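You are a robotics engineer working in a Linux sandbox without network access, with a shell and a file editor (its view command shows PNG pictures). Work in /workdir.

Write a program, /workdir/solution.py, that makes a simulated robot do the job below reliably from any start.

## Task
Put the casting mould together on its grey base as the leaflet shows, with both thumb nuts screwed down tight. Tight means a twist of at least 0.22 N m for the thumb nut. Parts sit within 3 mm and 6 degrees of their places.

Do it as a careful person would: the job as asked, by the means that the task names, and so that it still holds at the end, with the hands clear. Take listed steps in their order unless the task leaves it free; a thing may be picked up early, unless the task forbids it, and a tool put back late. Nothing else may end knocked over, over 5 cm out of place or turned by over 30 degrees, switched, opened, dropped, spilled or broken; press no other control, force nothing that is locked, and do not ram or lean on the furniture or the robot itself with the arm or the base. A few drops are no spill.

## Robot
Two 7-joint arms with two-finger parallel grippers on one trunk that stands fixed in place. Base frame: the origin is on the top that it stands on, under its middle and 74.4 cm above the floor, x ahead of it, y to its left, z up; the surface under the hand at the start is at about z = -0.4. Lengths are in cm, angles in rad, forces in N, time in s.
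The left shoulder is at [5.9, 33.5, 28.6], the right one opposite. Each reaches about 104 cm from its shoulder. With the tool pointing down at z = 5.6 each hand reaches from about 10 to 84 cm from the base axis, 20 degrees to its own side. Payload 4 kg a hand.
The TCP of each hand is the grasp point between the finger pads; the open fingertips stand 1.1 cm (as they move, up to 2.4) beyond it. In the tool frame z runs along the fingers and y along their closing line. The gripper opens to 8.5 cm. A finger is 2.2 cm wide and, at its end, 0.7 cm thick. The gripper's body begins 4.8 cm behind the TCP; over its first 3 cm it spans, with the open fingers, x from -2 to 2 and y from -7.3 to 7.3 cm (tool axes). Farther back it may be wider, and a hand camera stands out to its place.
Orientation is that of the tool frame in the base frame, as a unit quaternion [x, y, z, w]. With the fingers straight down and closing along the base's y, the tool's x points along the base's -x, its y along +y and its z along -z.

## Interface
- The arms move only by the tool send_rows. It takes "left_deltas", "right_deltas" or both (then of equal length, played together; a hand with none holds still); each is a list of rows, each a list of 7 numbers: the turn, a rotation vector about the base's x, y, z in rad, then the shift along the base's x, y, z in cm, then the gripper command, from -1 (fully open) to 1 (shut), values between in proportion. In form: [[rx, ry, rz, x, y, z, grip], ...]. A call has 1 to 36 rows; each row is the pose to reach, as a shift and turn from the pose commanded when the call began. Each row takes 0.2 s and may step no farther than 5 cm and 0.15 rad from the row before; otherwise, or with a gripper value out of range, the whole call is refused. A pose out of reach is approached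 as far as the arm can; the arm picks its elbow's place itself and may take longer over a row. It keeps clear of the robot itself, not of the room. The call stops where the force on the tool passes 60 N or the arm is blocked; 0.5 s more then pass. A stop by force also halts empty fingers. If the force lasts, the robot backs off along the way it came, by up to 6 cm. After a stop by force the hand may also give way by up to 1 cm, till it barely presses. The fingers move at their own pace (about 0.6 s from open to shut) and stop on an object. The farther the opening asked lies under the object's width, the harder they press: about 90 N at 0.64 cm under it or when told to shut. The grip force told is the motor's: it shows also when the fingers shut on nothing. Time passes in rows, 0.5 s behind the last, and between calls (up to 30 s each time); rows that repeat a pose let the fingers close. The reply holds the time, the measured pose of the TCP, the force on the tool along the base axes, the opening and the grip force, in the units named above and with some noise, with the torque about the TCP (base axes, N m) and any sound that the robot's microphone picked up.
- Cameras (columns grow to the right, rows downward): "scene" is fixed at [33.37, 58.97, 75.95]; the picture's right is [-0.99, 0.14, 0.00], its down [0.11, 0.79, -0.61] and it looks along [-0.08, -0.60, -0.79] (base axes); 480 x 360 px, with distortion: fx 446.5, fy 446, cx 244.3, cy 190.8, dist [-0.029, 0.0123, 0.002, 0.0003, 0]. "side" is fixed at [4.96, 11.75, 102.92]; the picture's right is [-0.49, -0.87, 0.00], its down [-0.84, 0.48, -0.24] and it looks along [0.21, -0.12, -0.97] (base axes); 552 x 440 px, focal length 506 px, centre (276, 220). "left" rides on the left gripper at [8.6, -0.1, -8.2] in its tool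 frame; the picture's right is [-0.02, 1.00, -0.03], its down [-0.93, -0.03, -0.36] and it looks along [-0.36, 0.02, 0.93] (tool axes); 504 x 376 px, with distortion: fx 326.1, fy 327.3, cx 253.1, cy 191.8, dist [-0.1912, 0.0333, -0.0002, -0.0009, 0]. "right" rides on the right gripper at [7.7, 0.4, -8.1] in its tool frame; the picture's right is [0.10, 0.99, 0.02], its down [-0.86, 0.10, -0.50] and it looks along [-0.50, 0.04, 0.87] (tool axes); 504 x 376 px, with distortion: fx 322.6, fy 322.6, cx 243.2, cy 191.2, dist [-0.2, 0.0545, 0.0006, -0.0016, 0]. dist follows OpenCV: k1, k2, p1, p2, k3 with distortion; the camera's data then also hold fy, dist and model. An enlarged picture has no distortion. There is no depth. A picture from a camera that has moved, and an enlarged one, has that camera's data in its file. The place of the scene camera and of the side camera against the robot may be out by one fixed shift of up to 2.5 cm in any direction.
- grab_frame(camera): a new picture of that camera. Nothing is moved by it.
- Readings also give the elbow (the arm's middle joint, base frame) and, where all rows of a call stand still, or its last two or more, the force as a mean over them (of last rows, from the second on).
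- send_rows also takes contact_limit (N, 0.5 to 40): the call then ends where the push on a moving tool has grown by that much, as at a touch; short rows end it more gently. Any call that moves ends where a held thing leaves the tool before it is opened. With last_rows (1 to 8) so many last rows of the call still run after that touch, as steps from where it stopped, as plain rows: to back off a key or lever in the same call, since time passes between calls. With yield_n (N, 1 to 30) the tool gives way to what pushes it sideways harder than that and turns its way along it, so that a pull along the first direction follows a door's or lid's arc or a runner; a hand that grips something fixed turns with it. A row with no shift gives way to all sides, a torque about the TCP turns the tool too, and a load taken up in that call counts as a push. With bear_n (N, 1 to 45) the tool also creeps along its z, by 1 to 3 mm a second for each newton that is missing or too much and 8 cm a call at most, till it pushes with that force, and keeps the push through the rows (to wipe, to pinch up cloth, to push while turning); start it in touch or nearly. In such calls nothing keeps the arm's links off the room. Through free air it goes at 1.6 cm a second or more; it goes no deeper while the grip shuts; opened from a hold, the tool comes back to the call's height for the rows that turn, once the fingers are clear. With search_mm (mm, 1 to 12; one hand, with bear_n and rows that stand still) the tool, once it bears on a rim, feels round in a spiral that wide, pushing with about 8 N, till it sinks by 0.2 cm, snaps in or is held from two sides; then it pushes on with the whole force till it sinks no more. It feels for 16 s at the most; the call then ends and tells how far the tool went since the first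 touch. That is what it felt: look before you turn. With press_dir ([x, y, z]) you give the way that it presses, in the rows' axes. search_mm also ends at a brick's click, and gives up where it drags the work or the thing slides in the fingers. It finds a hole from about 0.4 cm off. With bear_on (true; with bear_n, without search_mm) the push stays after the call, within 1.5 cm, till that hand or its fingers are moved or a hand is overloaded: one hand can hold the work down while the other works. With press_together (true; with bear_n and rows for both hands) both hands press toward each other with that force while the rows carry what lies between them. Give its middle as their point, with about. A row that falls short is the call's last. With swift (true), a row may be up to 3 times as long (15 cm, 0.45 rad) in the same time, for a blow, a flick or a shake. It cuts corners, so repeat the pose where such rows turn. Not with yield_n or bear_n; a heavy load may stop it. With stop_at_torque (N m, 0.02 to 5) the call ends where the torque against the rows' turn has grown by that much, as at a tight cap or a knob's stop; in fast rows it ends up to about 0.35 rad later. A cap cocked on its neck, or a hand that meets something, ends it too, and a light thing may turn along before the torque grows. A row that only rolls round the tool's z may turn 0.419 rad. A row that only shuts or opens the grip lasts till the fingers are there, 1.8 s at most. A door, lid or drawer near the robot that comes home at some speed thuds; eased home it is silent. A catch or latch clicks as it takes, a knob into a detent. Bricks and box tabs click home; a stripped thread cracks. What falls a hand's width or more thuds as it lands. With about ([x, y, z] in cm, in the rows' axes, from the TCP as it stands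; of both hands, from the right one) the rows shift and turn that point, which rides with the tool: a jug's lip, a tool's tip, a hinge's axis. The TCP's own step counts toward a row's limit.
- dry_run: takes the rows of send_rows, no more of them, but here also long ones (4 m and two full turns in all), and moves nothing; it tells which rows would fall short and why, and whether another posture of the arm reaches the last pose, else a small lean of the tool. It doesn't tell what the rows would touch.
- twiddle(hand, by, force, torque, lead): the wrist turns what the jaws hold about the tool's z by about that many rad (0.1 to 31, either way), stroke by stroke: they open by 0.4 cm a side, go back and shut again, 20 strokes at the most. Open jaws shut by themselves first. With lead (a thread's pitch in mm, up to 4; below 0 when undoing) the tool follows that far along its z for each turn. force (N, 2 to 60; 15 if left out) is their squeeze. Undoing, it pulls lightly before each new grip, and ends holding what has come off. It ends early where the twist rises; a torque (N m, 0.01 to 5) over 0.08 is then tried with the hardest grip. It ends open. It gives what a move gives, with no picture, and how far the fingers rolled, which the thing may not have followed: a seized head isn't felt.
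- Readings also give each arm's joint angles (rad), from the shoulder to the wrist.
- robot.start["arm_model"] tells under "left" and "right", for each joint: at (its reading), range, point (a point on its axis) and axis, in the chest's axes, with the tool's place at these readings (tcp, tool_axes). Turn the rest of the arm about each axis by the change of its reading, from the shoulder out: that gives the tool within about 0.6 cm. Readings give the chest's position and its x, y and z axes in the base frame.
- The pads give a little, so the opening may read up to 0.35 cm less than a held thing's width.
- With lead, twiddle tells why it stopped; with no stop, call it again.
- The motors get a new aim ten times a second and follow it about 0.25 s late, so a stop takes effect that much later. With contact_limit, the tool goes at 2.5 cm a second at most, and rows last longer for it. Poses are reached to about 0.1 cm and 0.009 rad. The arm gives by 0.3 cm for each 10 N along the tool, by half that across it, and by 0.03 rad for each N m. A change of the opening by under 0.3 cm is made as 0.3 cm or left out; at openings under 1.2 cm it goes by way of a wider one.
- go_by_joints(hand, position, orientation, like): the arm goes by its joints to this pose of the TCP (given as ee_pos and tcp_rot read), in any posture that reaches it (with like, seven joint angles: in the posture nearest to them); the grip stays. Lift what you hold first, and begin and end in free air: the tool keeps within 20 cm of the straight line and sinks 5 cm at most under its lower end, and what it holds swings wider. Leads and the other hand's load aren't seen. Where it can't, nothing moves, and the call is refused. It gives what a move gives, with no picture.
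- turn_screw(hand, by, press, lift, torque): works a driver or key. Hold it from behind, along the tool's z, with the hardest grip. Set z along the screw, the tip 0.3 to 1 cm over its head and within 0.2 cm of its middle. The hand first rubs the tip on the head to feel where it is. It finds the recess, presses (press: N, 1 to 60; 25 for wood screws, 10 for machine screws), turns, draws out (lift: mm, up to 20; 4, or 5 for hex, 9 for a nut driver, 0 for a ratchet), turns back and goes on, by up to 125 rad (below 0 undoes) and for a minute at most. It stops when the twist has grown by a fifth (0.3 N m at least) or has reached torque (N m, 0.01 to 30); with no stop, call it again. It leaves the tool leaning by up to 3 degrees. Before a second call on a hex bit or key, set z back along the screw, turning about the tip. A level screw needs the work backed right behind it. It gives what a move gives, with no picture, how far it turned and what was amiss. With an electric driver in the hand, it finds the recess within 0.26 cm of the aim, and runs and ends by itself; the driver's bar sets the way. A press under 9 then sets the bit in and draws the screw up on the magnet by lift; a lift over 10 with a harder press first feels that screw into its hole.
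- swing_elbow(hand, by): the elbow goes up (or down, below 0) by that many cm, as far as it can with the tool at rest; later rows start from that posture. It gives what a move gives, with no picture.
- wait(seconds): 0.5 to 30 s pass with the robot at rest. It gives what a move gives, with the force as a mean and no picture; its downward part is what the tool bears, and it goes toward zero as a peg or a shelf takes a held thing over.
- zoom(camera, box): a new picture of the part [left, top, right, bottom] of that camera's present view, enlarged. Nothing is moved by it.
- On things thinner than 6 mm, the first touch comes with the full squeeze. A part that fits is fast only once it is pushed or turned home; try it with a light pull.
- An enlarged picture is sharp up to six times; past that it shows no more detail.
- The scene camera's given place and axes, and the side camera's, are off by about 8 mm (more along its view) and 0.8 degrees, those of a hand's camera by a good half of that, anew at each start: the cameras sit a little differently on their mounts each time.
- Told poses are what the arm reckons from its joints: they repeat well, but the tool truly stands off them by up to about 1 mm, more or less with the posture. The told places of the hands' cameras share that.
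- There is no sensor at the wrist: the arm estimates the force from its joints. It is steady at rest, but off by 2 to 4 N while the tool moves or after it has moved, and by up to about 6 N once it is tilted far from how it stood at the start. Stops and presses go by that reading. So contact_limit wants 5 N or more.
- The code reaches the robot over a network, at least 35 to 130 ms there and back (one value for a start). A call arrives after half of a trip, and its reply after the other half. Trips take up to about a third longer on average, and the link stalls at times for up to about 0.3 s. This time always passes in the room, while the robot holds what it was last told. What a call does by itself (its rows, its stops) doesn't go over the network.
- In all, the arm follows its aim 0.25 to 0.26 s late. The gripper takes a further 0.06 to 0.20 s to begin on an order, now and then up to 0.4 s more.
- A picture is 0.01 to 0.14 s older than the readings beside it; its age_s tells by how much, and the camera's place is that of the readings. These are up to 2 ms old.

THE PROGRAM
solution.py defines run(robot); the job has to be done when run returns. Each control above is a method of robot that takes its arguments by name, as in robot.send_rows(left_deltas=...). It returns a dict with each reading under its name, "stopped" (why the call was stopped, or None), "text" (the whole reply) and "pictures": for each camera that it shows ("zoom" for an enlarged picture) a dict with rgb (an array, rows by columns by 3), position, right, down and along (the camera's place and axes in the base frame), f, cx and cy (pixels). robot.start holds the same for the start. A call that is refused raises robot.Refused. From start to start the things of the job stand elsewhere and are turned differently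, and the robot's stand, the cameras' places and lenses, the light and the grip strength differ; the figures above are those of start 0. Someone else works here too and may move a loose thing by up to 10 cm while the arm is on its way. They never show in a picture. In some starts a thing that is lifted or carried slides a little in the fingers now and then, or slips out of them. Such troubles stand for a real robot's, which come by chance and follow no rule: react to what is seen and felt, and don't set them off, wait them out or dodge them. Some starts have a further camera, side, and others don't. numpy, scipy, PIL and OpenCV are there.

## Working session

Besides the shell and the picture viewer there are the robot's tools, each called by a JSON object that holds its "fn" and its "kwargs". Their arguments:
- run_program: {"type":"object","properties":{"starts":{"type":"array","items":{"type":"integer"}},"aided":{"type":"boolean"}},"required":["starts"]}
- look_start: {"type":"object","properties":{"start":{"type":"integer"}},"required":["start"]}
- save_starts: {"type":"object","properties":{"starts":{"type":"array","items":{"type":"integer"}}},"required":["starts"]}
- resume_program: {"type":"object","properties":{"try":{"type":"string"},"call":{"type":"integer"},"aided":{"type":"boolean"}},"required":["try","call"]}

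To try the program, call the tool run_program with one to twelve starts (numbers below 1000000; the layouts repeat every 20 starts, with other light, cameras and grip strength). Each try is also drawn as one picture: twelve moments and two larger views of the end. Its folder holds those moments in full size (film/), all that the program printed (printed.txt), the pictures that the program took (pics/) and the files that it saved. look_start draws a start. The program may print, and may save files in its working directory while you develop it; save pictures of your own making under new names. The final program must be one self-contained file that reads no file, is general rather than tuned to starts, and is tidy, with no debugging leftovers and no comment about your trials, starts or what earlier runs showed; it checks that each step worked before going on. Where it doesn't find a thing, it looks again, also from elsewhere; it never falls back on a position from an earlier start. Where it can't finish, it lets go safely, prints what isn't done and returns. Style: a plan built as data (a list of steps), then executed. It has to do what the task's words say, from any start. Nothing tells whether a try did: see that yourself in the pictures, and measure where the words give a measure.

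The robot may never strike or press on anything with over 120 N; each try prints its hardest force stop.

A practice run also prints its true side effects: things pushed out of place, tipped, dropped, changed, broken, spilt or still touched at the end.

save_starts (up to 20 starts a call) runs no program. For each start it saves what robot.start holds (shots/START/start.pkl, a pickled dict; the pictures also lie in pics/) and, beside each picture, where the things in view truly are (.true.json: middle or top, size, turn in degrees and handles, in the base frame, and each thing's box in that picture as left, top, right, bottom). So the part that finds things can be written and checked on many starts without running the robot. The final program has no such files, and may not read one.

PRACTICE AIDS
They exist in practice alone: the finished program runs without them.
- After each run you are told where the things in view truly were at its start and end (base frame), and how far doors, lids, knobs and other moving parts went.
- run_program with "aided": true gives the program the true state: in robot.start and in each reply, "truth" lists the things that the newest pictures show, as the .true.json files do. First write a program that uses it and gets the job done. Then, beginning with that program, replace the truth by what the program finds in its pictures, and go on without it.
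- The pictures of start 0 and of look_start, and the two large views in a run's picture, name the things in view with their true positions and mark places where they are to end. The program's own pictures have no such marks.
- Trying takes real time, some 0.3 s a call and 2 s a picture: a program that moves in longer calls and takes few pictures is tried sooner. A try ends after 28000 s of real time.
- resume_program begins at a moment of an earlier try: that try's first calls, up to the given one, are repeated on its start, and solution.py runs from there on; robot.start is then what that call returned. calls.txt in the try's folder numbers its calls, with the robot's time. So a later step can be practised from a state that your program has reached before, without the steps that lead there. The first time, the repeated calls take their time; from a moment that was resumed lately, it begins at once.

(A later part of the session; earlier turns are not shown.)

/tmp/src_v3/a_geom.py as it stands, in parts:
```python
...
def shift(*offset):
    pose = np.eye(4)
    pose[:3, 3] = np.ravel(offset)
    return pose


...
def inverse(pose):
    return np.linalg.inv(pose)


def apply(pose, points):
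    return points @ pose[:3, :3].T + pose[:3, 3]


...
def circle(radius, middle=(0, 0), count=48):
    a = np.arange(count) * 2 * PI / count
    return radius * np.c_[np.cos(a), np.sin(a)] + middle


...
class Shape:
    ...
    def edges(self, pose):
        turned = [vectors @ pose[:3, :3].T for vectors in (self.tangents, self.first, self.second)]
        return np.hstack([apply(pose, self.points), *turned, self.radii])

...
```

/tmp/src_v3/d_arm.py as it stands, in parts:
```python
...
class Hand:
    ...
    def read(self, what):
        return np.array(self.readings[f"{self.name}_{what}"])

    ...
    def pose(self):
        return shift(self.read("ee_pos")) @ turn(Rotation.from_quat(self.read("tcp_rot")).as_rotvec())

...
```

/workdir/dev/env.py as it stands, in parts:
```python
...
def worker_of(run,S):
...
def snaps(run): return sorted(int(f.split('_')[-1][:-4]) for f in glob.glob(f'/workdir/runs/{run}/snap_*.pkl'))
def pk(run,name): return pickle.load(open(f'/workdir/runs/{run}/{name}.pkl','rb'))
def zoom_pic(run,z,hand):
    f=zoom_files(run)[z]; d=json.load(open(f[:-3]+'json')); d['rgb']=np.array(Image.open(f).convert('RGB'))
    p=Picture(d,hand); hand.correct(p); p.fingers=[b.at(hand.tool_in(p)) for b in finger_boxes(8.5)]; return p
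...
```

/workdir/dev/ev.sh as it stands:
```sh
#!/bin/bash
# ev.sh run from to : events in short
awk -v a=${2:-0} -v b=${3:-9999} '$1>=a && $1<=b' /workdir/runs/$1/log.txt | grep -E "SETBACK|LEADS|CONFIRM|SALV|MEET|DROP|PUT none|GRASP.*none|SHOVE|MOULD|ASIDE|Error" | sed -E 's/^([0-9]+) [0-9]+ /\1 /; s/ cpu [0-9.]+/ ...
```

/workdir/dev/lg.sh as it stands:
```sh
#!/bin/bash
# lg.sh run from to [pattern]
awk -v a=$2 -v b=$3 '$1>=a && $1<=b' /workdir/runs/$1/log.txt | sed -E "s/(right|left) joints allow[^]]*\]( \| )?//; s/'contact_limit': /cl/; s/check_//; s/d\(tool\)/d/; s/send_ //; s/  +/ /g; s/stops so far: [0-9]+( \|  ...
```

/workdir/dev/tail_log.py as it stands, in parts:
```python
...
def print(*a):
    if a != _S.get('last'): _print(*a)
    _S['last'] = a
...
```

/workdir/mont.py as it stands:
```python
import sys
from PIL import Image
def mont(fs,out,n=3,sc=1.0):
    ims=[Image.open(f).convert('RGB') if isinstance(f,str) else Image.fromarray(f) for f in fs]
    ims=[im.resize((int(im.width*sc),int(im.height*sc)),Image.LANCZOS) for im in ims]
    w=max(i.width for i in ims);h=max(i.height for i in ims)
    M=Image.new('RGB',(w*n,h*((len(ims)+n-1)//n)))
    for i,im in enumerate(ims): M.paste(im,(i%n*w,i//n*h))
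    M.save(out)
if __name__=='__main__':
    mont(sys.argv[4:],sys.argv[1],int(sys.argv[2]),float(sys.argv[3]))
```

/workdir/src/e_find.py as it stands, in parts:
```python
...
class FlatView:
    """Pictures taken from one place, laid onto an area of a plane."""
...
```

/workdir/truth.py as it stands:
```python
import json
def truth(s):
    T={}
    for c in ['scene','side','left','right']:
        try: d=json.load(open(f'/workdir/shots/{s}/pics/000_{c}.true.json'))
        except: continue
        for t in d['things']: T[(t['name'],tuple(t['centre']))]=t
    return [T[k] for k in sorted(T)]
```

View /workdir/runs/024_start12/film.png

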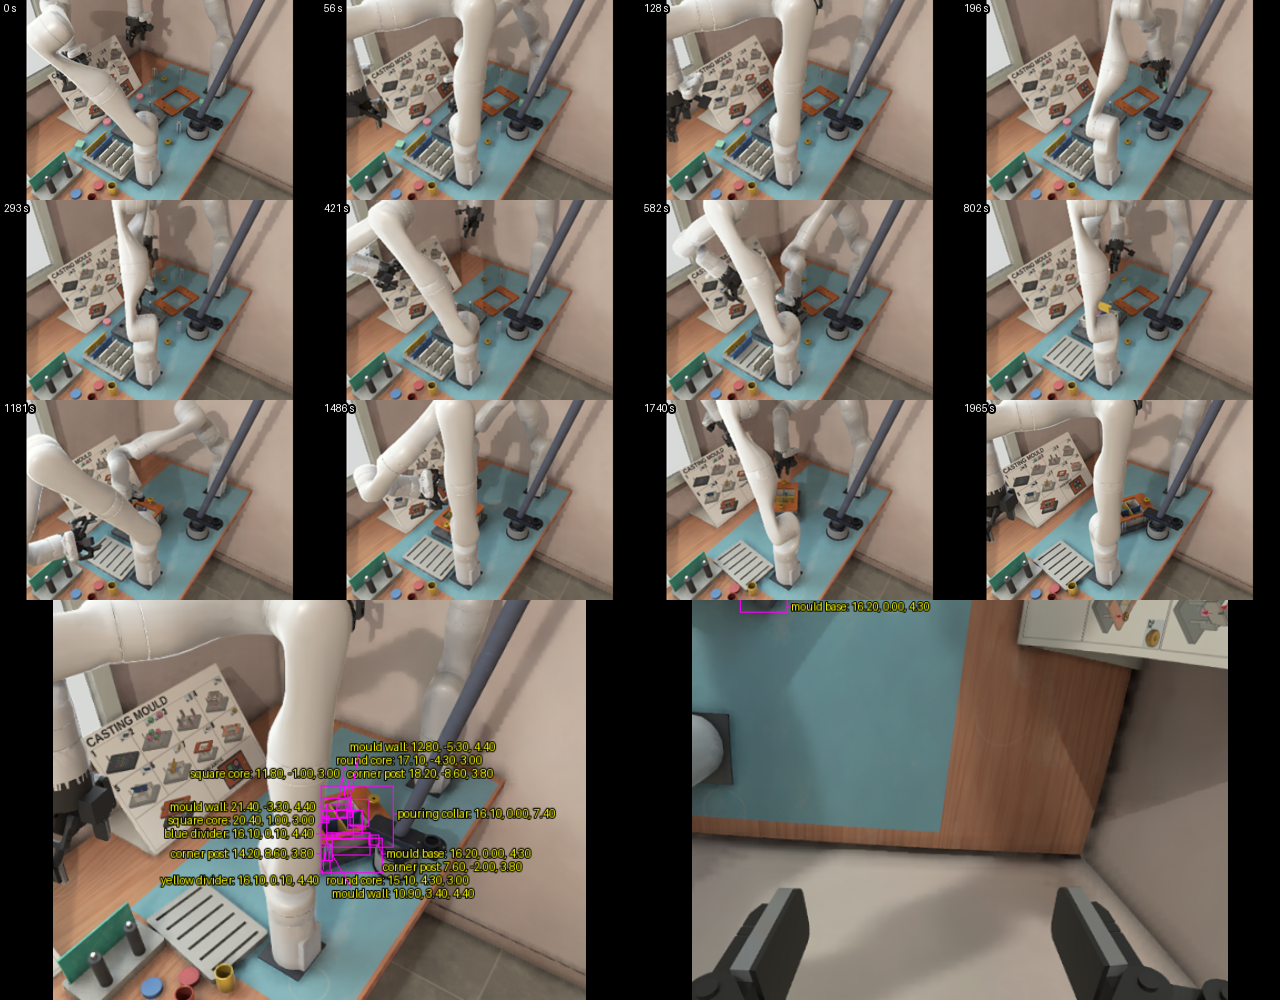

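```bash
cd /workdir && for s in 13 14 16 18; do echo == $s; dev/ev.sh 024_start$s | cut -c1-1200; grep RACK runs/024_start$s/log.txt; done; dev/lg.sh 024_start16 500 900 "twid|SINK|SETBACK|NUTGAP" 190 | sed -E "s/'lead': [0-9.]+//" | head -70
```

```text
== 13
59 a core is not where it was|67 LEADS core 40,7: 0.79 43,3,1|74 LEADS core 43,3: 0.72 43,3,1|74 CONFIRM 42.9,2.6,0.91 up 0.0,0.0,1.00
53 87 RACK off -0.02,-0.04 cpu 1.8
== 14
-|-|76 SALVAGE core none|76 SHOVE none|76 a core can't be reached|85 LEADS core 41,44: 0.39 41,44,1|90 LEADS core 41,44: 0.51 41,44,1|90 CONFIRM 40.9,43.6,0.86 up -0.0,-0.0,1.00|-|-|90 SALVAGE core none|90 SHOVE none|90 a core can't be reached|95 LEADS core 41,44: 0.46 41,44,0|100 LEADS core 41,44: 0.50 41,44,1|100 CONFIRM 40.8,43.6,0.86 up -0.0,0.0,1.00|-|-|100 SALVAGE core none|100 SHOVE none|100 a core can't be reached|105 LEADS core 41,44: 0.46 41,44,1|110 LEADS core 41,44: 0.47 41,44,1|110 CONFIRM 40.8,43.6,0.86 up 0.0,-0.0,1.00|-|-|110 SALVAGE core none|110 SHOVE none|110 a core can't be reached|115 LEADS core 41,44: 0.41 41,44,1|120 LEADS core 41,44: 0.47 41,44,1|120 CONFIRM 40.9,43.7,0.86 up -0.0,-0.0,1.00|-|-|120 SALVAGE core none|120 SHOVE none|120 a core can't be reached|125 LEADS core 41,44: 0.42 41,44,1|130 LEADS core 41,44: 0.46 41,44,1|130 CONFIRM 40.8,43.5,0.86 up -0.0,-0.0,1.00|-|-|130 SALVAGE core none|130 SHOVE none|130 a core can't be reached|135 LEADS core 41,44: 0.42 41,44,1|140 LEADS core 41,44: 0.48 41,44,1|140 CONFIRM 40.8,43.5,0.86 up -0.0,0.0,1.00|-|-|140 SALVAGE core none|140 SHOVE none|140 a core can't be reached|145 LEADS core 41,44: 0.41 41,44,1|150 L
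52 83 RACK off -0.03,-0.05 cpu 1.8
== 16
335 a wall is not where it was|343 LEADS wall 48,26: -0.38 44,13,2|351 LEADS wall 42,24: -0.37 35,19,4|357 LEADS wall 41,39: 0.09 28,22,2|365 LEADS wall 27,24: 0.35 19,41,3|371 LEADS wall 19,41: 0.89 19,41,3|371 CONFIRM 18.6,40.8,2.79 up 0.0,0.0,1.00|556 a nut does not go in|-|643 a nut is not where it was|651 LEADS nut 33,-6: 0.91 41,-8,0|657 LEADS nut 41,-8: 0.94 41,-8,0|657 CONFIRM 40.9,-7.8,0.33 up 0.0,0.0,1.00
53 86 RACK off -4.86,2.40 cpu 1.7
== 18
136 the left arm refused|-|501 a nut is not where it was|510 LEADS nut 1,22: 0.85 6,20,0|516 LEADS nut 6,20: 0.98 6,21,-0|516 CONFIRM 6.0,20.5,-0.05 up 0.0,-0.0,1.00|-|531 the nut does not show in the fingers
52 86 RACK off -0.05,0.03 cpu 1.8
500 971 SINK -4,-0,48 stop F 1,1,0
505 976 SINK -8,-3,50 stop F 0,-0,-3
510 981 SINK -8,-11,62 stop F -1,1,-1
515 987 SINK -3,7,47 stop F -0,1,2
520 992 SINK -2,4,46 stop F -2,-1,0
525 998 SINK -6,-4,49 stop F -4,-4,3
530 1002 SINK 1,-1,58 stop F -2,-0,-0
535 1007 SINK -8,-4,50 stop F -3,0,-1
540 1012 SINK 2,-1,52 stop F -2,2,-1
545 1017 SINK -13,-15,45 stop F -2,-4,-1
550 1023 SINK 4,13,48 stop F -0,-1,2
555 1027 SINK 6,11,59 stop F 0,3,1
556 1029 SETBACK a thumb nut does not go in
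566 1042 SINK -4,4,23 F -1,-0,4
576 1060 SINK -4,-2,1 F 1,1,-2
589 1076 SINK -11,6,46 stop F -2,0,-0
594 1081 SINK -1,0,52 stop F 1,2,-1
599 1086 SINK -4,3,45 stop F 2,2,2
604 1091 SINK 1,-3,50 stop F 1,2,-1
609 1096 SINK 1,2,45 stop F 2,0,-2
610 1108 L twidd {'by': 6.283185307179586, 'torque': 0.07, } -> 27.05,6.61,11.58 F 1,1,-1 w 4.52 g 0 T -0.01,0.04,0.06 fingers rolled: 0.279 | strokes: 2 | stopped:
622 1126 SINK -2,7,-5 F 3,3,-2
634 1145 SINK 2,-1,34 F 1,2,4
643 1161 SETBACK a thumb nut is not where it was
663 1226 SINK 0,-0,1 F -1,-0,-0
676 1245 SINK 7,7,50 stop F -0,0,-0
681 1250 SINK 0,-3,46 stop F -0,-0,-1
686 1255 SINK -6,9,44 F -1,1,5
687 1290 R twidd {'by': 6.283185307179586, 'torque': 0.07, } -> 28.28,25.35,11.54 F 1,-1,1 w 4.49 g 0 T 0.06,0.16,-0.02 fingers rolled: 6.283 | strokes: 4
696 1305 NUTGAP 0.810 cpu 0.8
697 1309 SINK 3,-4,-7 F 0,-1,0
698 1374 R twidd {'by': 30.0, 'torque': 0.07, } -> 27.28,6.35,11.45 F -0,1,0 w 4.52 g 0 T -0.04,0.04,-0.23 fingers rolled: 16.057 | strokes: 6
699 1438 R twidd {'by': 21.91092533808575, 'torque': 0.07, } -> 27.19,6.37,11.33 F -2,-0,-2 w 4.52 g 0 T 0.10,-0.07,-0.09 fingers rolled: 12.741 | strokes: 5
700 1487 R twidd {'by': 9.16992533808575, 'torque': 0.07, } -> 27.24,6.32,11.16 F -0,1,-0 w 4.52 g 0 T -0.01,0.06,0.05 fingers rolled: 9.163 | strokes: 4
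705 1492 NUTGAP 0.091 cpu 0.7
711 1506 NUTGAP 0.672 cpu 0.7
712 1510 SINK 5,-7,2 F -0,-0,1
713 1580 R twidd {'by': 30.0, 'torque': 0.07, } -> 28.28,25.36,11.39 F 1,-1,1 w 4.52 g 0 T 0.15,0.31,-0.12 fingers rolled: 13.963 | strokes: 5
714 1643 R twidd {'by': 17.08398668661586, 'torque': 0.07, } -> 28.21,25.43,11.15 F -1,-0,1 w 4.52 g 0 T 0.14,0.10,0.04 fingers rolled: 12.566 | strokes: 5
715 1675 R twidd {'by': 4.517986686615858, 'torque': 0.07, } -> 28.13,25.39,11.08 F 1,0,-0 w 4.52 g 0 T -0.06,0.28,0.07 fingers rolled: 4.52 | strokes: 3
720 1679 NUTGAP 0.119 cpu 0.8
723 1682 NUTGAP 0.116 cpu 0.7
724 1686 SINK 2,-7,0 F -1,-1,0
725 1708 R twidd {'by': 3.2931687110525645, 'torque': 0.07, } -> 28.14,25.41,10.70 F -0,-0,0 w 4.49 g 0 T -0.01,0.05,-0.04 fingers rolled: 3.299 | strokes: 3
730 1712 NUTGAP 0.110 cpu 0.7
734 1717 NUTGAP 0.009 cpu 0.7
735 1721 SINK 4,5,-6 F -1,-0,2
739 1724 NUTGAP -0.003 cpu 0.7
743 1730 NUTGAP 0.097 cpu 0.7
744 1734 SINK -2,0,-7 F -1,0,0
745 1776 R twidd {'by': 8.0, 'torque': 0.13, } -> 27.24,6.42,10.63 F 0,-2,-1 w 4.52 g 0 T 0.31,0.11,0.06 fingers rolled: 6.528 | strokes: 5 | stopped: the twist at 
750 1781 NUTGAP 0.104 cpu 0.7
755 1791 NUTGAP -0.001 cpu 0.7
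756 1795 SINK 4,-7,3 F -0,-0,1
757 1821 R twidd {'by': 8.0, 'torque': 0.13, } -> 28.27,25.46,10.67 F 0,0,-0 w 4.45 g 0 T 0.11,0.10,0.01 fingers rolled: 3.211 | strokes: 4 | stopped: the twist at 
762 1825 NUTGAP -0.048 cpu 0.8
766 1835 NUTGAP 0.080 cpu 0.7
767 1839 SINK 2,2,0 F -1,-1,2
768 1851 R twidd {'by': 8.0, 'torque': 0.45, } -> 27.14,6.57,10.50 F -1,-0,-1 w 4.49 g 0 T 0.14,-0.07,0.04 fingers rolled: 0.175 | strokes: 2 | stopped: the twist a
773 1855 NUTGAP 0.054 cpu 0.8
778 1867 NUTGAP -0.076 cpu 0.8
779 1871 SINK 1,-3,7 F -2,-1,-0
780 1884 R twidd {'by': 8.0, 'torque': 0.45, } -> 28.28,25.50,10.63 F -0,1,2 w 4.49 g 0 T -0.06,0.01,0.06 fingers rolled: 0.122 | strokes: 2 | stopped: the twist at
785 1887 NUTGAP -0.095 cpu 0.7
789 1894 NUTGAP 0.005 cpu 0.7
790 1899 SINK 4,0,-6 F -1,1,1
791 1910 R twidd {'by': 8.0, 'torque': 0.33, } -> 26.85,6.52,10.47 F -1,0,-1 w 4.49 g 0 T -0.01,-0.01,0.04 fingers rolled: 0.0 | strokes: 2 | stopped: the twist at 
796 1914 NUTGAP -0.010 cpu 0.7
801 1925 NUTGAP -0.083 cpu 0.7
802 1929 SINK 3,-4,6 F -1,0,1
```

View /workdir/runs/024_start14/film.png

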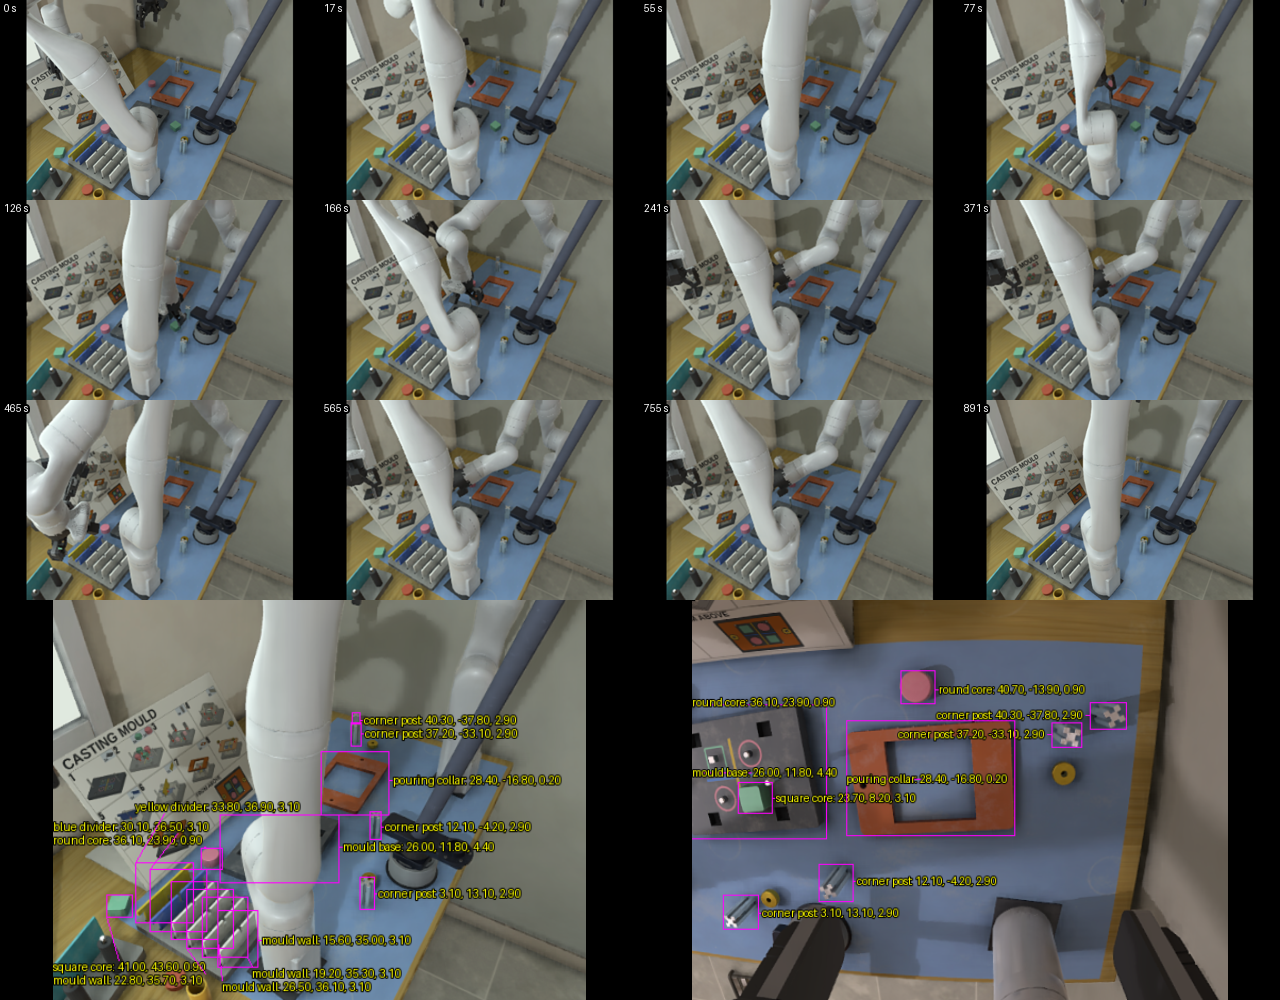

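```bash
cd /workdir && cat > dev/t2.py <<'EOF'
exec(open('/workdir/dev/env.py').read())
ims=[]
for run in sys.argv[1:]:
    S=pk(run,'snap_%d'%snaps(run)[0]); w=worker_of(run,S); sc=w.scene
    print(run,sc.edges,S['mat'][2],[(p.kind.name,apply(inverse(sc.mat),p.pose[:3,3])) for p in sc.parts if apply(inverse(sc.mat),p.pose[:3,3])[1]>sc.edges[1]-5])
    pics=[zoom_pic(run,z,w.hands[0]) for z in range(12,16)]
    v=FlatView(pics,sc.mat@shift(0,sc.edges[1],0),0.12,[(-45,-22),(15,26)])
    im=np.ascontiguousarray(v.rgb.clip(0,255).astype(np.uint8))
    for y in (0,1.5,5,10): cv2.line(im,(0,int((y+22)/.12)),(600,int((y+22)/.12)),(255,0,0),1)
    for x in (-42,-17,6): cv2.line(im,(int((x+45)/.12),0),(int((x+45)/.12),600),(255,0,0),1)
    e=apply(inverse(sc.mat),pics[0].eye); cv2.circle(im,(int((e[0]+45)/.12),int((e[1]-sc.edges[1]+22)/.12)),4,(255,255,0),-1)
    ims.append(im[::-1])
Image.fromarray(np.vstack([np.hstack(ims[i:i+3]) for i in range(0,len(ims),3)])).save('v/a.png')
EOF
python3 dev/t2.py 024_start12 024_start13 024_start14 024_start16 024_start17 024_start18; dev/lg.sh 024_start16 610 612 "twid" 500; dev/lg.sh 024_start18 516 545 "fit|SETB|GRASP|PUT|SINK" 150
```

```text
024_start12 (np.float64(-43.500000000000014), np.float64(44.0)) (np.float64(1.0), np.float64(8.499999999999986)) []
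024_start13 (np.float64(-46.20198425442744), np.float64(41.04759529391996)) (np.float64(1.5), np.float64(14.798015745572563)) []
024_start14 (np.float64(-47.34746883526855), np.float64(39.915086990266076)) (np.float64(1.0), np.float64(8.65253116473145)) [('square core', array([ 1.636, 38.458,  1.114]))]
024_start16 (np.float64(-39.180651847576236), np.float64(47.88369270624823)) (np.float64(5.0), np.float64(17.819348152423764)) []
024_start17 (np.float64(-41.739485976586955), np.float64(45.58646722223777)) (np.float64(3.0), np.float64(29.260514023413045)) []
024_start18 (np.float64(-50.82443764061767), np.float64(36.17699024291776)) (np.float64(4.0), np.float64(-8.824437640617667)) []
610 1108 L twidd {'by': 6.283185307179586, 'torque': 0.07, 'lead': 1.2581700590191387} -> 27.05,6.61,11.58 F 1,1,-1 w 4.52 g 0 T -0.01,0.04,0.06 fingers rolled: 0.279 | strokes: 2 | stopped: the twist at the wrist rose to the torque asked for
516 885 GRASP thumb nut none cpu 0.3
516 885 GRASP thumb nut right cost 1.26 (0.48) tilt 15 w 3.1 from 6.0,20.5,-0.0 cpu 1.4
518 902 fit loose nut 0.75/1.00 d 1,3,0 -0,0,-0
521 904 fit loose nut 0.72/1.00 d -1,-0,2 -0,-0,-0
522 907 SINK -2,-1,-5 F 0,-1,2
525 911 PUT 0.72 33.0,-15.0,-0.0 cpu 0.4
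531 926 fit held nut 0.49/1.00 d 3,2,3 -8,9,2
531 926 fit held nut 0.48/1.00 d 3,2,3 -6,9,1
531 926 SETBACK the thumb nut does not show in the fingers
532 927 PUT 0.51 33.0,-15.0,-0.0 cpu 0.4
535 929 fit held nut 0.52/1.00 d 5,1,3 -1,13,0
538 932 fit held nut 0.54/1.00 d -2,-3,6 -10,-37,7
540 936 SINK -0,-0,25 stop F 2,-2,3
543 940 GRASP thumb nut right cost 0.53 (0.35) tilt 0 w 3.1 from 33.0,-15.0,-0.0 cpu 0.4
```

View /workdir/v/a.png

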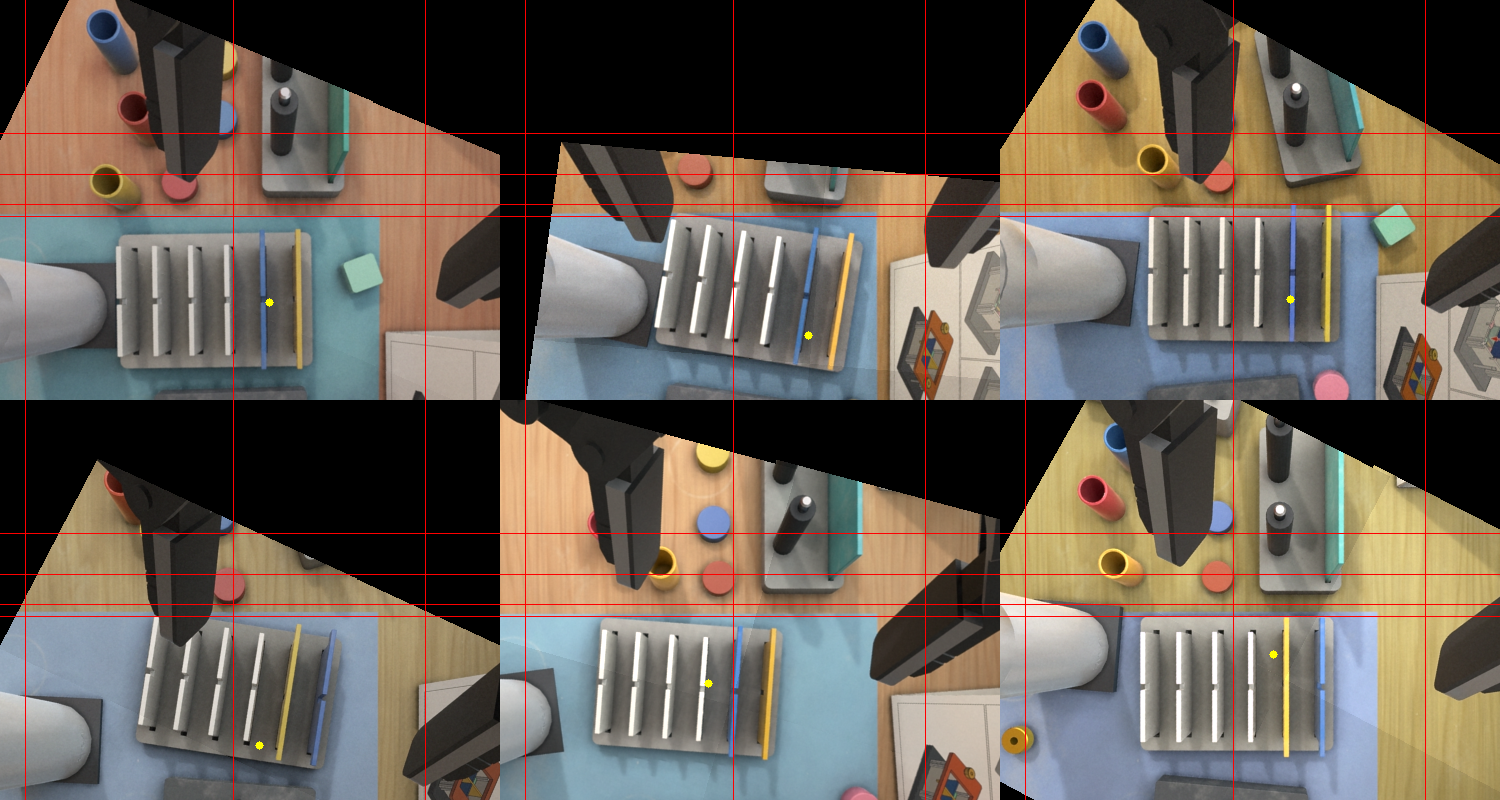

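```bash
cd /workdir && ls runs | tr '\n' ' ' | cut -c1-1500; ls runs/*/snap_* | cut -d/ -f2 | sort -u | tr '\n' ' '
```

```text
002_start0 004_start0 005_start0 005_start4 006_start0 006_start4 007_start0 007_start10 007_start11 007_start15 007_start3 007_start7 008_start0 008_start3 008_start7 009_start0 010_start0 012_start0 012_start1 012_start2 012_start3 012_start4 012_start6 013_start0 014_start0 015_start0 016_start0 017_start0 017_start1 017_start2 017_start3 017_start4 017_start6 018_start0 018_start1 018_start2 018_start3 018_start4 018_start6 019_start0 020_start0 021_start10 021_start11 021_start5 021_start7 021_start8 021_start9 022_start0 023_start0 024_start12 024_start13 024_start14 024_start16 024_start17 024_start18 
017_start0 017_start1 017_start2 017_start3 017_start4 017_start6 018_start0 018_start1 018_start2 018_start3 018_start4 018_start6 019_start0 020_start0 021_start10 021_start11 021_start5 021_start7 021_start8 021_start9 024_start12 024_start13 024_start14 024_start16 024_start17 024_start18 
```

```bash
cd /workdir && sed -i 's/0.12,\[(-45,-22),(15,26)\]/0.12,[(-45,-22),(15,20)]/; s/ims.append(im\[::-1\])/ims.append(im[:100:-1])/' dev/t2.py && python3 dev/t2.py 018_start{0,1,2,3,4,6} 021_start{5,7,8,9,10,11} 2>&1 | sed 's/np.float64//g' | cut -c1-250
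```

```text
018_start0 ((-49.44261593578703), (37.725371228143885)) ((3.0), (-4.442615935787032)) []
018_start1 ((-41.40261860908728), (45.726936856087605)) ((1.5), (22.597381390912723)) []
018_start2 ((-46.584308785293366), (40.99875279656016)) ((4.5), (7.415691214706634)) []
018_start3 ((-40.48920960637999), (46.588741107825236)) ((3.0), (18.510790393620013)) []
018_start4 ((-50.97430679104731), (36.33073560392921)) ((3.5), (4.0256932089526885)) []
018_start6 ((-40.68314779670675), (45.71513024134639)) ((3.0), (13.316852203293251)) []
021_start5 ((-39.267881882351666), (47.90274129066114)) ((3.0), (16.732118117648334)) []
021_start7 ((-50.006943485181026), (36.898821803027424)) ((4.0), (3.9930565148189743)) []
021_start8 ((-48.46705590784427), (38.69194544592868)) ((1.0), (2.5329440921557307)) []
021_start9 ((-46.2783091596533), (40.91498252912293)) ((4.5), (1.721690840346703)) []
021_start10 ((-43.06971552769664), (43.04904157270423)) ((3.0), (16.930284472303363)) []
021_start11 ((-43.500000000000014), (43.5)) ((5.5), (19.499999999999986)) []
```

View /workdir/v/a.png

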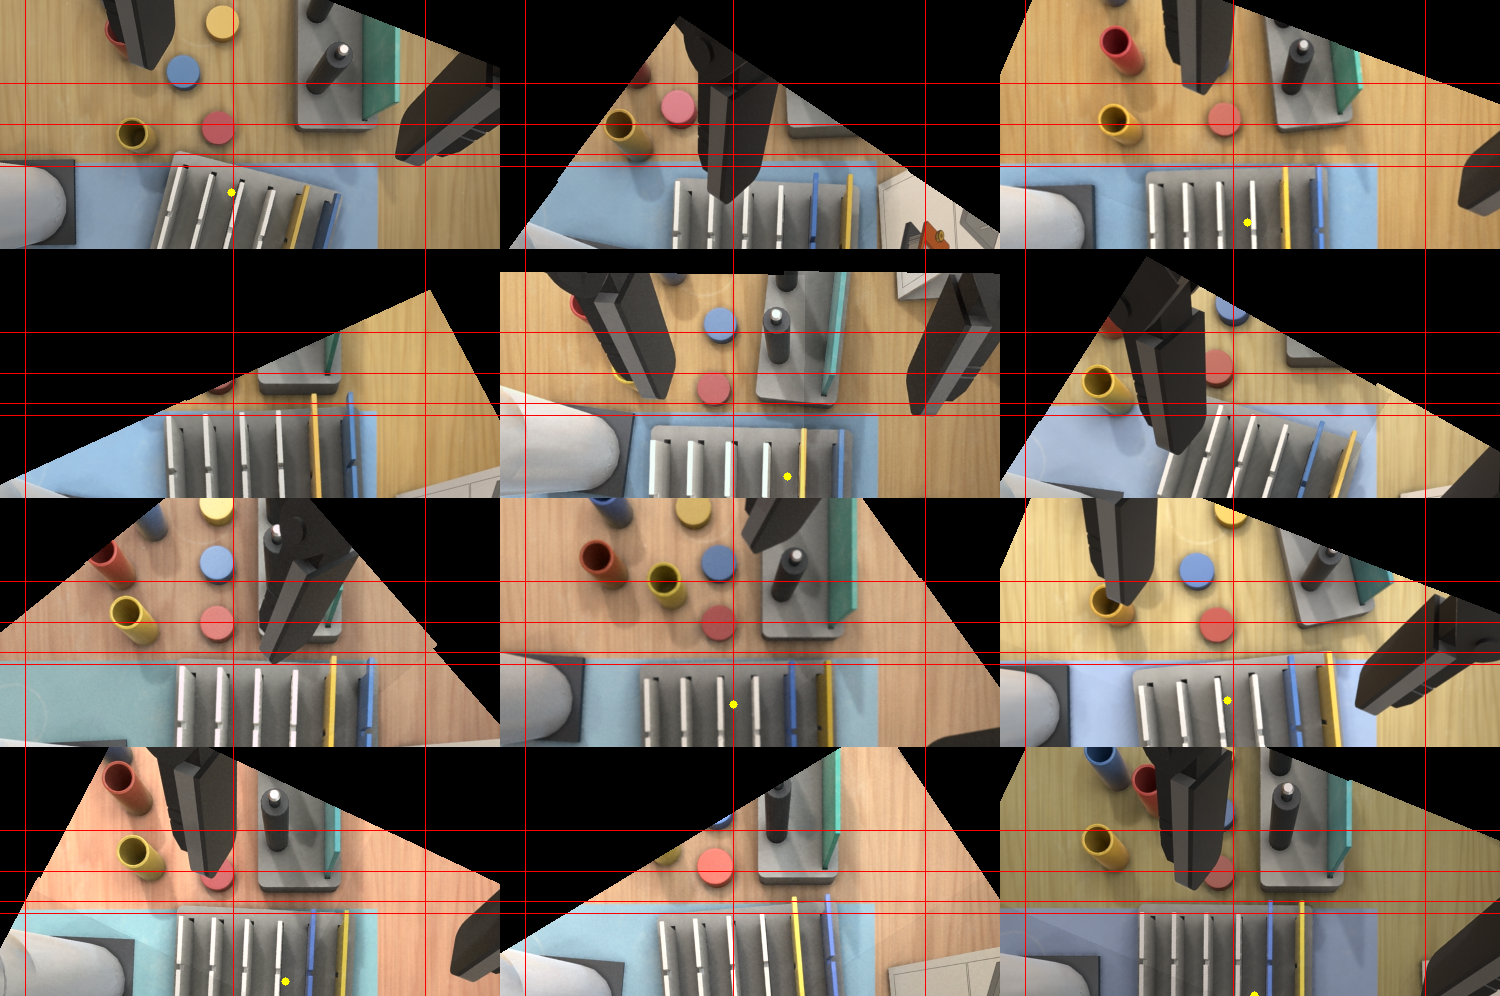

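```bash
cd /workdir && for r in runs/018_start{0,3,4} runs/021_start5 runs/024_start{12,13,16,17,18}; do echo -n "$r k=$(grep -m1 -o 'k 1\.[0-9]*' $r/log.txt): "; grep -B1 "'by': 6.28" $r/log.txt | grep -v '^--' | sed -E 's/.*SINK ([^ ]+)( stop)?.*/[\1\2]/; s/.*rolled: ([0-9.]+).*/r\1/' | paste -sd' ' | tr '\n' ' '; grep NUTGAP $r/log.txt | awk '$4>0.4{printf "%s ",$4}'; echo; done; grep SPOT runs/024_start16/log.txt | cut -c1-200; dev/lg.sh 024_start16 494 512 "." 140 | head -24
```

```text
runs/018_start0 k=k 1.1555: [2,1,28 stop] r6.283 [-1,-2,35] r6.283 0.549 0.532 
runs/018_start3 k=k 1.2941: [-2,3,34 stop] r6.283 [-2,1,35] r6.283 0.604 0.619 0.404 
runs/018_start4 k=k 1.3285: [-5,1,27 stop] r6.283 [-0,4,27] r6.283 0.547 0.455 0.587 
runs/021_start5 k=k 1.3312: [1,1,32 stop] r6.283 [0,-3,34] r6.283 0.615 0.607 
runs/024_start12 k=k 1.2691: [-3,1,44 stop] r4.538 [3,1,44 stop] r6.283 0.701 0.668 
runs/024_start13 k=k 1.2572: [-3,-0,38 stop] r6.283 [1,-4,41 stop] r6.283 0.572 0.551 
runs/024_start16 k=k 1.2582: [1,2,45 stop] r0.279 [-6,9,44] r6.283 0.810 0.672 
runs/024_start17 k=k 1.2078: [1,1,37 stop] r6.283 [2,9,44 stop] r6.283 0.670 0.631 
runs/024_start18 k=k 1.2736: [-1,2,44 stop] r3.438 [-8,9,38 stop] r6.283 0.752 0.719 
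53 86 SPOT pouring collar ['28.1,-8.1,-0.0'] k 1.2582 table -0.48 cpu 4.5
53 86 SPOT mould wall ['29.6,39.8,2.8', '26.0,40.1,2.8', '22.4,40.6,2.8', '47.6,26.4,2.9'] k 1.2582 table -0.48 cpu 8.6
53 86 SPOT blue divider ['36.9,39.0,2.8'] k 1.2582 table -0.48 cpu 5.3
53 86 SPOT yellow divider ['33.3,39.4,2.8'] k 1.2582 table -0.48 cpu 6.7
53 86 SPOT round core ['7.5,14.9,0.7', '43.0,9.3,0.6'] k 1.2582 table -0.48 cpu 1.4
53 86 SPOT square core ['7.0,-10.1,0.6', '40.6,-6.0,0.6'] k 1.2582 table -0.48 cpu 4.7
53 86 SPOT thumb nut ['12.1,8.9,0.3', '23.2,-27.4,0.3'] k 1.2582 table -0.48 cpu 1.3
53 86 SPOT corner post ['15.1,-27.0,2.6', '47.3,-14.1,2.7', '6.2,-16.0,2.7', '13.1,-6.9,2.6'] k 1.2582 table -0.48 cpu 3.7
494 964 R 2x 0.08,-0.15,-0.52 -> 28.07,7.89,12.23 F -1,0,-1 w 3.00 g 66 
495 966 R 7x -0.03,-0.00,-1.12 {cl8} -> 27.96,7.88,11.60 F -1,1,3 w 3.00 g 65 T -0.06,0.00,0.03 stopped in row 7 (right hand): the force on 
495 966 SINK -4,-1,50 stop F -1,1,3
496 967 R 3x 0.00,0.00,1.00 -> 28.05,7.82,12.58 F 0,1,-2 w 3.00 g 66 
497 967 fit r M 0.90/0.34 d 2,-6,4 -0,-1,-1
498 967 fit l M 0.77/0.40 d -6,1,-3 -4,-1,-3
498 967 fit held nut 0.77/0.78 d 1,-2,-3 7,21,1
499 969 R 2x 0.07,-0.05,-0.38 -> 28.04,7.80,12.22 F -1,0,-1 w 3.00 g 66 
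500 971 R 7x 0.01,0.00,-1.10 {cl8} -> 28.03,7.80,11.60 F 1,1,0 w 3.00 g 66 T 0.00,0.17,-0.04 stopped in row 6 (right hand): the force on the
500 971 SINK -4,-0,48 stop F 1,1,0
501 972 R 3x 0.00,0.00,1.00 -> 28.08,7.79,12.64 F -2,1,-1 w 3.00 g 66 
502 972 fit r M 0.89/0.34 d -1,-6,0 0,-0,-0
503 972 fit l M 0.73/0.39 d -5,5,-1 -3,-1,-2
503 972 fit held nut 0.78/0.79 d 4,3,-0 8,18,1
504 974 R 2x -0.07,-0.04,-0.42 -> 28.02,7.74,12.17 F -1,-0,0 w 3.00 g 66 
505 976 R 7x -0.02,0.01,-1.07 {cl8} -> 27.90,7.73,11.61 F 0,-0,-3 w 3.00 g 66 T 0.05,-0.01,-0.06 stopped in row 7 (right hand): the force on
505 976 SINK -8,-3,50 stop F 0,-0,-3
506 978 R 3x 0.00,0.00,1.00 -> 28.00,7.84,12.65 F 0,-1,-1 w 3.00 g 66 
507 978 fit r M 0.90/0.37 d -2,-17,0 -1,-0,-2
508 978 fit l M 0.64/0.41 d -9,-2,-7 -2,2,-1
508 978 fit held nut 0.74/0.78 d 1,-1,-3 -4,22,-1
509 980 R 2x 0.04,-0.16,-0.44 -> 28.03,7.67,12.17 F -1,-1,-0 w 3.00 g 66 
510 981 R 7x -0.02,-0.02,-1.09 {cl8} -> 27.91,7.51,11.71 F -1,1,-1 w 2.96 g 65 T -0.43,1.06,-0.03 stopped in row 4 (right hand): the force o
510 981 SINK -8,-11,62 stop F -1,1,-1
```

```bash
cd /workdir && for n in core post wall divider collar nut; do for f in check_loose check_held check_seated check_nut; do echo -n "$n $f: "; cat runs/024_*/log.txt runs/018_*/log.txt | grep "fit $f $n" | awk '{split($6,a,"/"); print a[1]}' | sort -n | awk '{v[NR]=$1} END{if(NR) print NR, v[1],v[2],v[3],v[4],v[5], "p20",v[int(NR*.2)+1],"med", v[int(NR/2)+1]; else print ""}'; done; done | grep med; echo; cat runs/024_*/log.txt | grep -E "fit [lr] M" | awk '{split($6,a,"/"); print a[1]}' | sort -n | awk '{v[NR]=$1} END{print NR; for(i=1;i<60;i+=2) printf "%s ",v[i]; print v[int(NR/2)]}'; ls runs/024_start18/o053*
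```

```text
core check_loose: 92 0.10 0.61 0.67 0.72 0.74 p20 0.90 med 0.94
core check_held: 91 0.73 0.74 0.74 0.74 0.76 p20 0.85 med 0.92
core check_seated: 45 0.84 0.84 0.85 0.85 0.85 p20 0.86 med 0.91
post check_loose: 88 0.78 0.78 0.79 0.80 0.81 p20 0.85 med 0.93
post check_held: 89 0.67 0.80 0.81 0.82 0.83 p20 0.87 med 0.91
post check_seated: 44 0.83 0.83 0.85 0.85 0.85 p20 0.88 med 0.93
wall check_loose: 93 0.42 0.76 0.77 0.83 0.85 p20 0.91 med 0.97
wall check_held: 94 0.75 0.76 0.78 0.80 0.84 p20 0.91 med 0.94
wall check_seated: 44 0.77 0.84 0.87 0.88 0.89 p20 0.90 med 0.96
divider check_loose: 42 0.84 0.86 0.86 0.87 0.88 p20 0.91 med 0.96
divider check_held: 235 0.71 0.82 0.82 0.83 0.83 p20 0.87 med 0.90
divider check_seated: 20 0.87 0.89 0.89 0.90 0.90 p20 0.90 med 0.92
collar check_loose: 20 0.93 0.95 0.96 0.96 0.96 p20 0.96 med 0.99
collar check_held: 20 0.89 0.92 0.92 0.93 0.94 p20 0.94 med 0.96
collar check_seated: 8 0.94 0.96 0.97 0.97 0.98 p20 0.96 med 0.98
nut check_loose: 44 0.04 0.31 0.66 0.67 0.70 p20 0.72 med 0.76
nut check_held: 86 0.48 0.49 0.52 0.54 0.57 p20 0.66 med 0.75
nut check_seated: 16 0.69 0.69 0.71 0.71 0.71 p20 0.71 med 0.75
nut check_nut: 140 0.52 0.61 0.63 0.64 0.64 p20 0.68 med 0.71

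794
0.23 0.25 0.26 0.26 0.31 0.31 0.31 0.48 0.53 0.54 0.55 0.56 0.56 0.57 0.57 0.58 0.59 0.59 0.60 0.60 0.61 0.61 0.61 0.61 0.61 0.62 0.62 0.62 0.62 0.62 0.88
runs/024_start18/o0531_332.jpg
runs/024_start18/o0531_333.jpg
runs/024_start18/o0531_334.jpg
runs/024_start18/o0531_335.jpg
runs/024_start18/o0535_336.jpg
runs/024_start18/o0535_337.jpg
runs/024_start18/o0538_338.jpg
runs/024_start18/o0538_339.jpg
```

```bash
cd /workdir && python3 -c "
from truth import truth
for s in range(40):
    b=[t for t in truth(s) if t['name']=='mould base'][0]; k=b['size'][0]/18.52
    print(s,'%.3f'%k,'%.3f'%((b['foot_top_z'][1]-b['foot_top_z'][0])/k-1.8),end=' | ')
"; python3 mont.py v/a.png 3 1 runs/024_start18/o0531_33[23].jpg $(ls runs/024_start16/o0503_*.jpg | tail -2) $(ls runs/024_start16/o0696_*.jpg | tail -2)
```

```text
0 1.150 5.591 | 1 1.231 5.511 | 2 1.199 5.541 | 3 1.296 5.454 | 4 1.323 5.532 | 5 1.334 5.473 | 6 1.210 5.476 | 7 1.290 5.484 | 8 1.339 5.518 | 9 1.183 5.557 | 10 1.199 5.541 | 11 1.156 5.556 | 12 1.263 5.561 | 13 1.258 5.513 | 14 1.263 5.561 | 15 1.258 5.513 | 16 1.258 5.513 | 17 1.210 5.476 | 18 1.269 5.529 | 19 1.231 5.511 | 20 1.150 5.591 | 21 1.231 5.511 | 22 1.199 5.541 | 23 1.296 5.454 | 24 1.323 5.532 | 25 1.334 5.473 | 26 1.210 5.476 | 27 1.290 5.484 | 28 1.339 5.518 | 29 1.183 5.557 | 30 1.199 5.541 | 31 1.156 5.556 | 32 1.263 5.561 | 33 1.258 5.513 | 34 1.263 5.561 | 35 1.258 5.513 | 36 1.258 5.513 | 37 1.210 5.476 | 38 1.269 5.529 | 39 1.231 5.511 | 
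```

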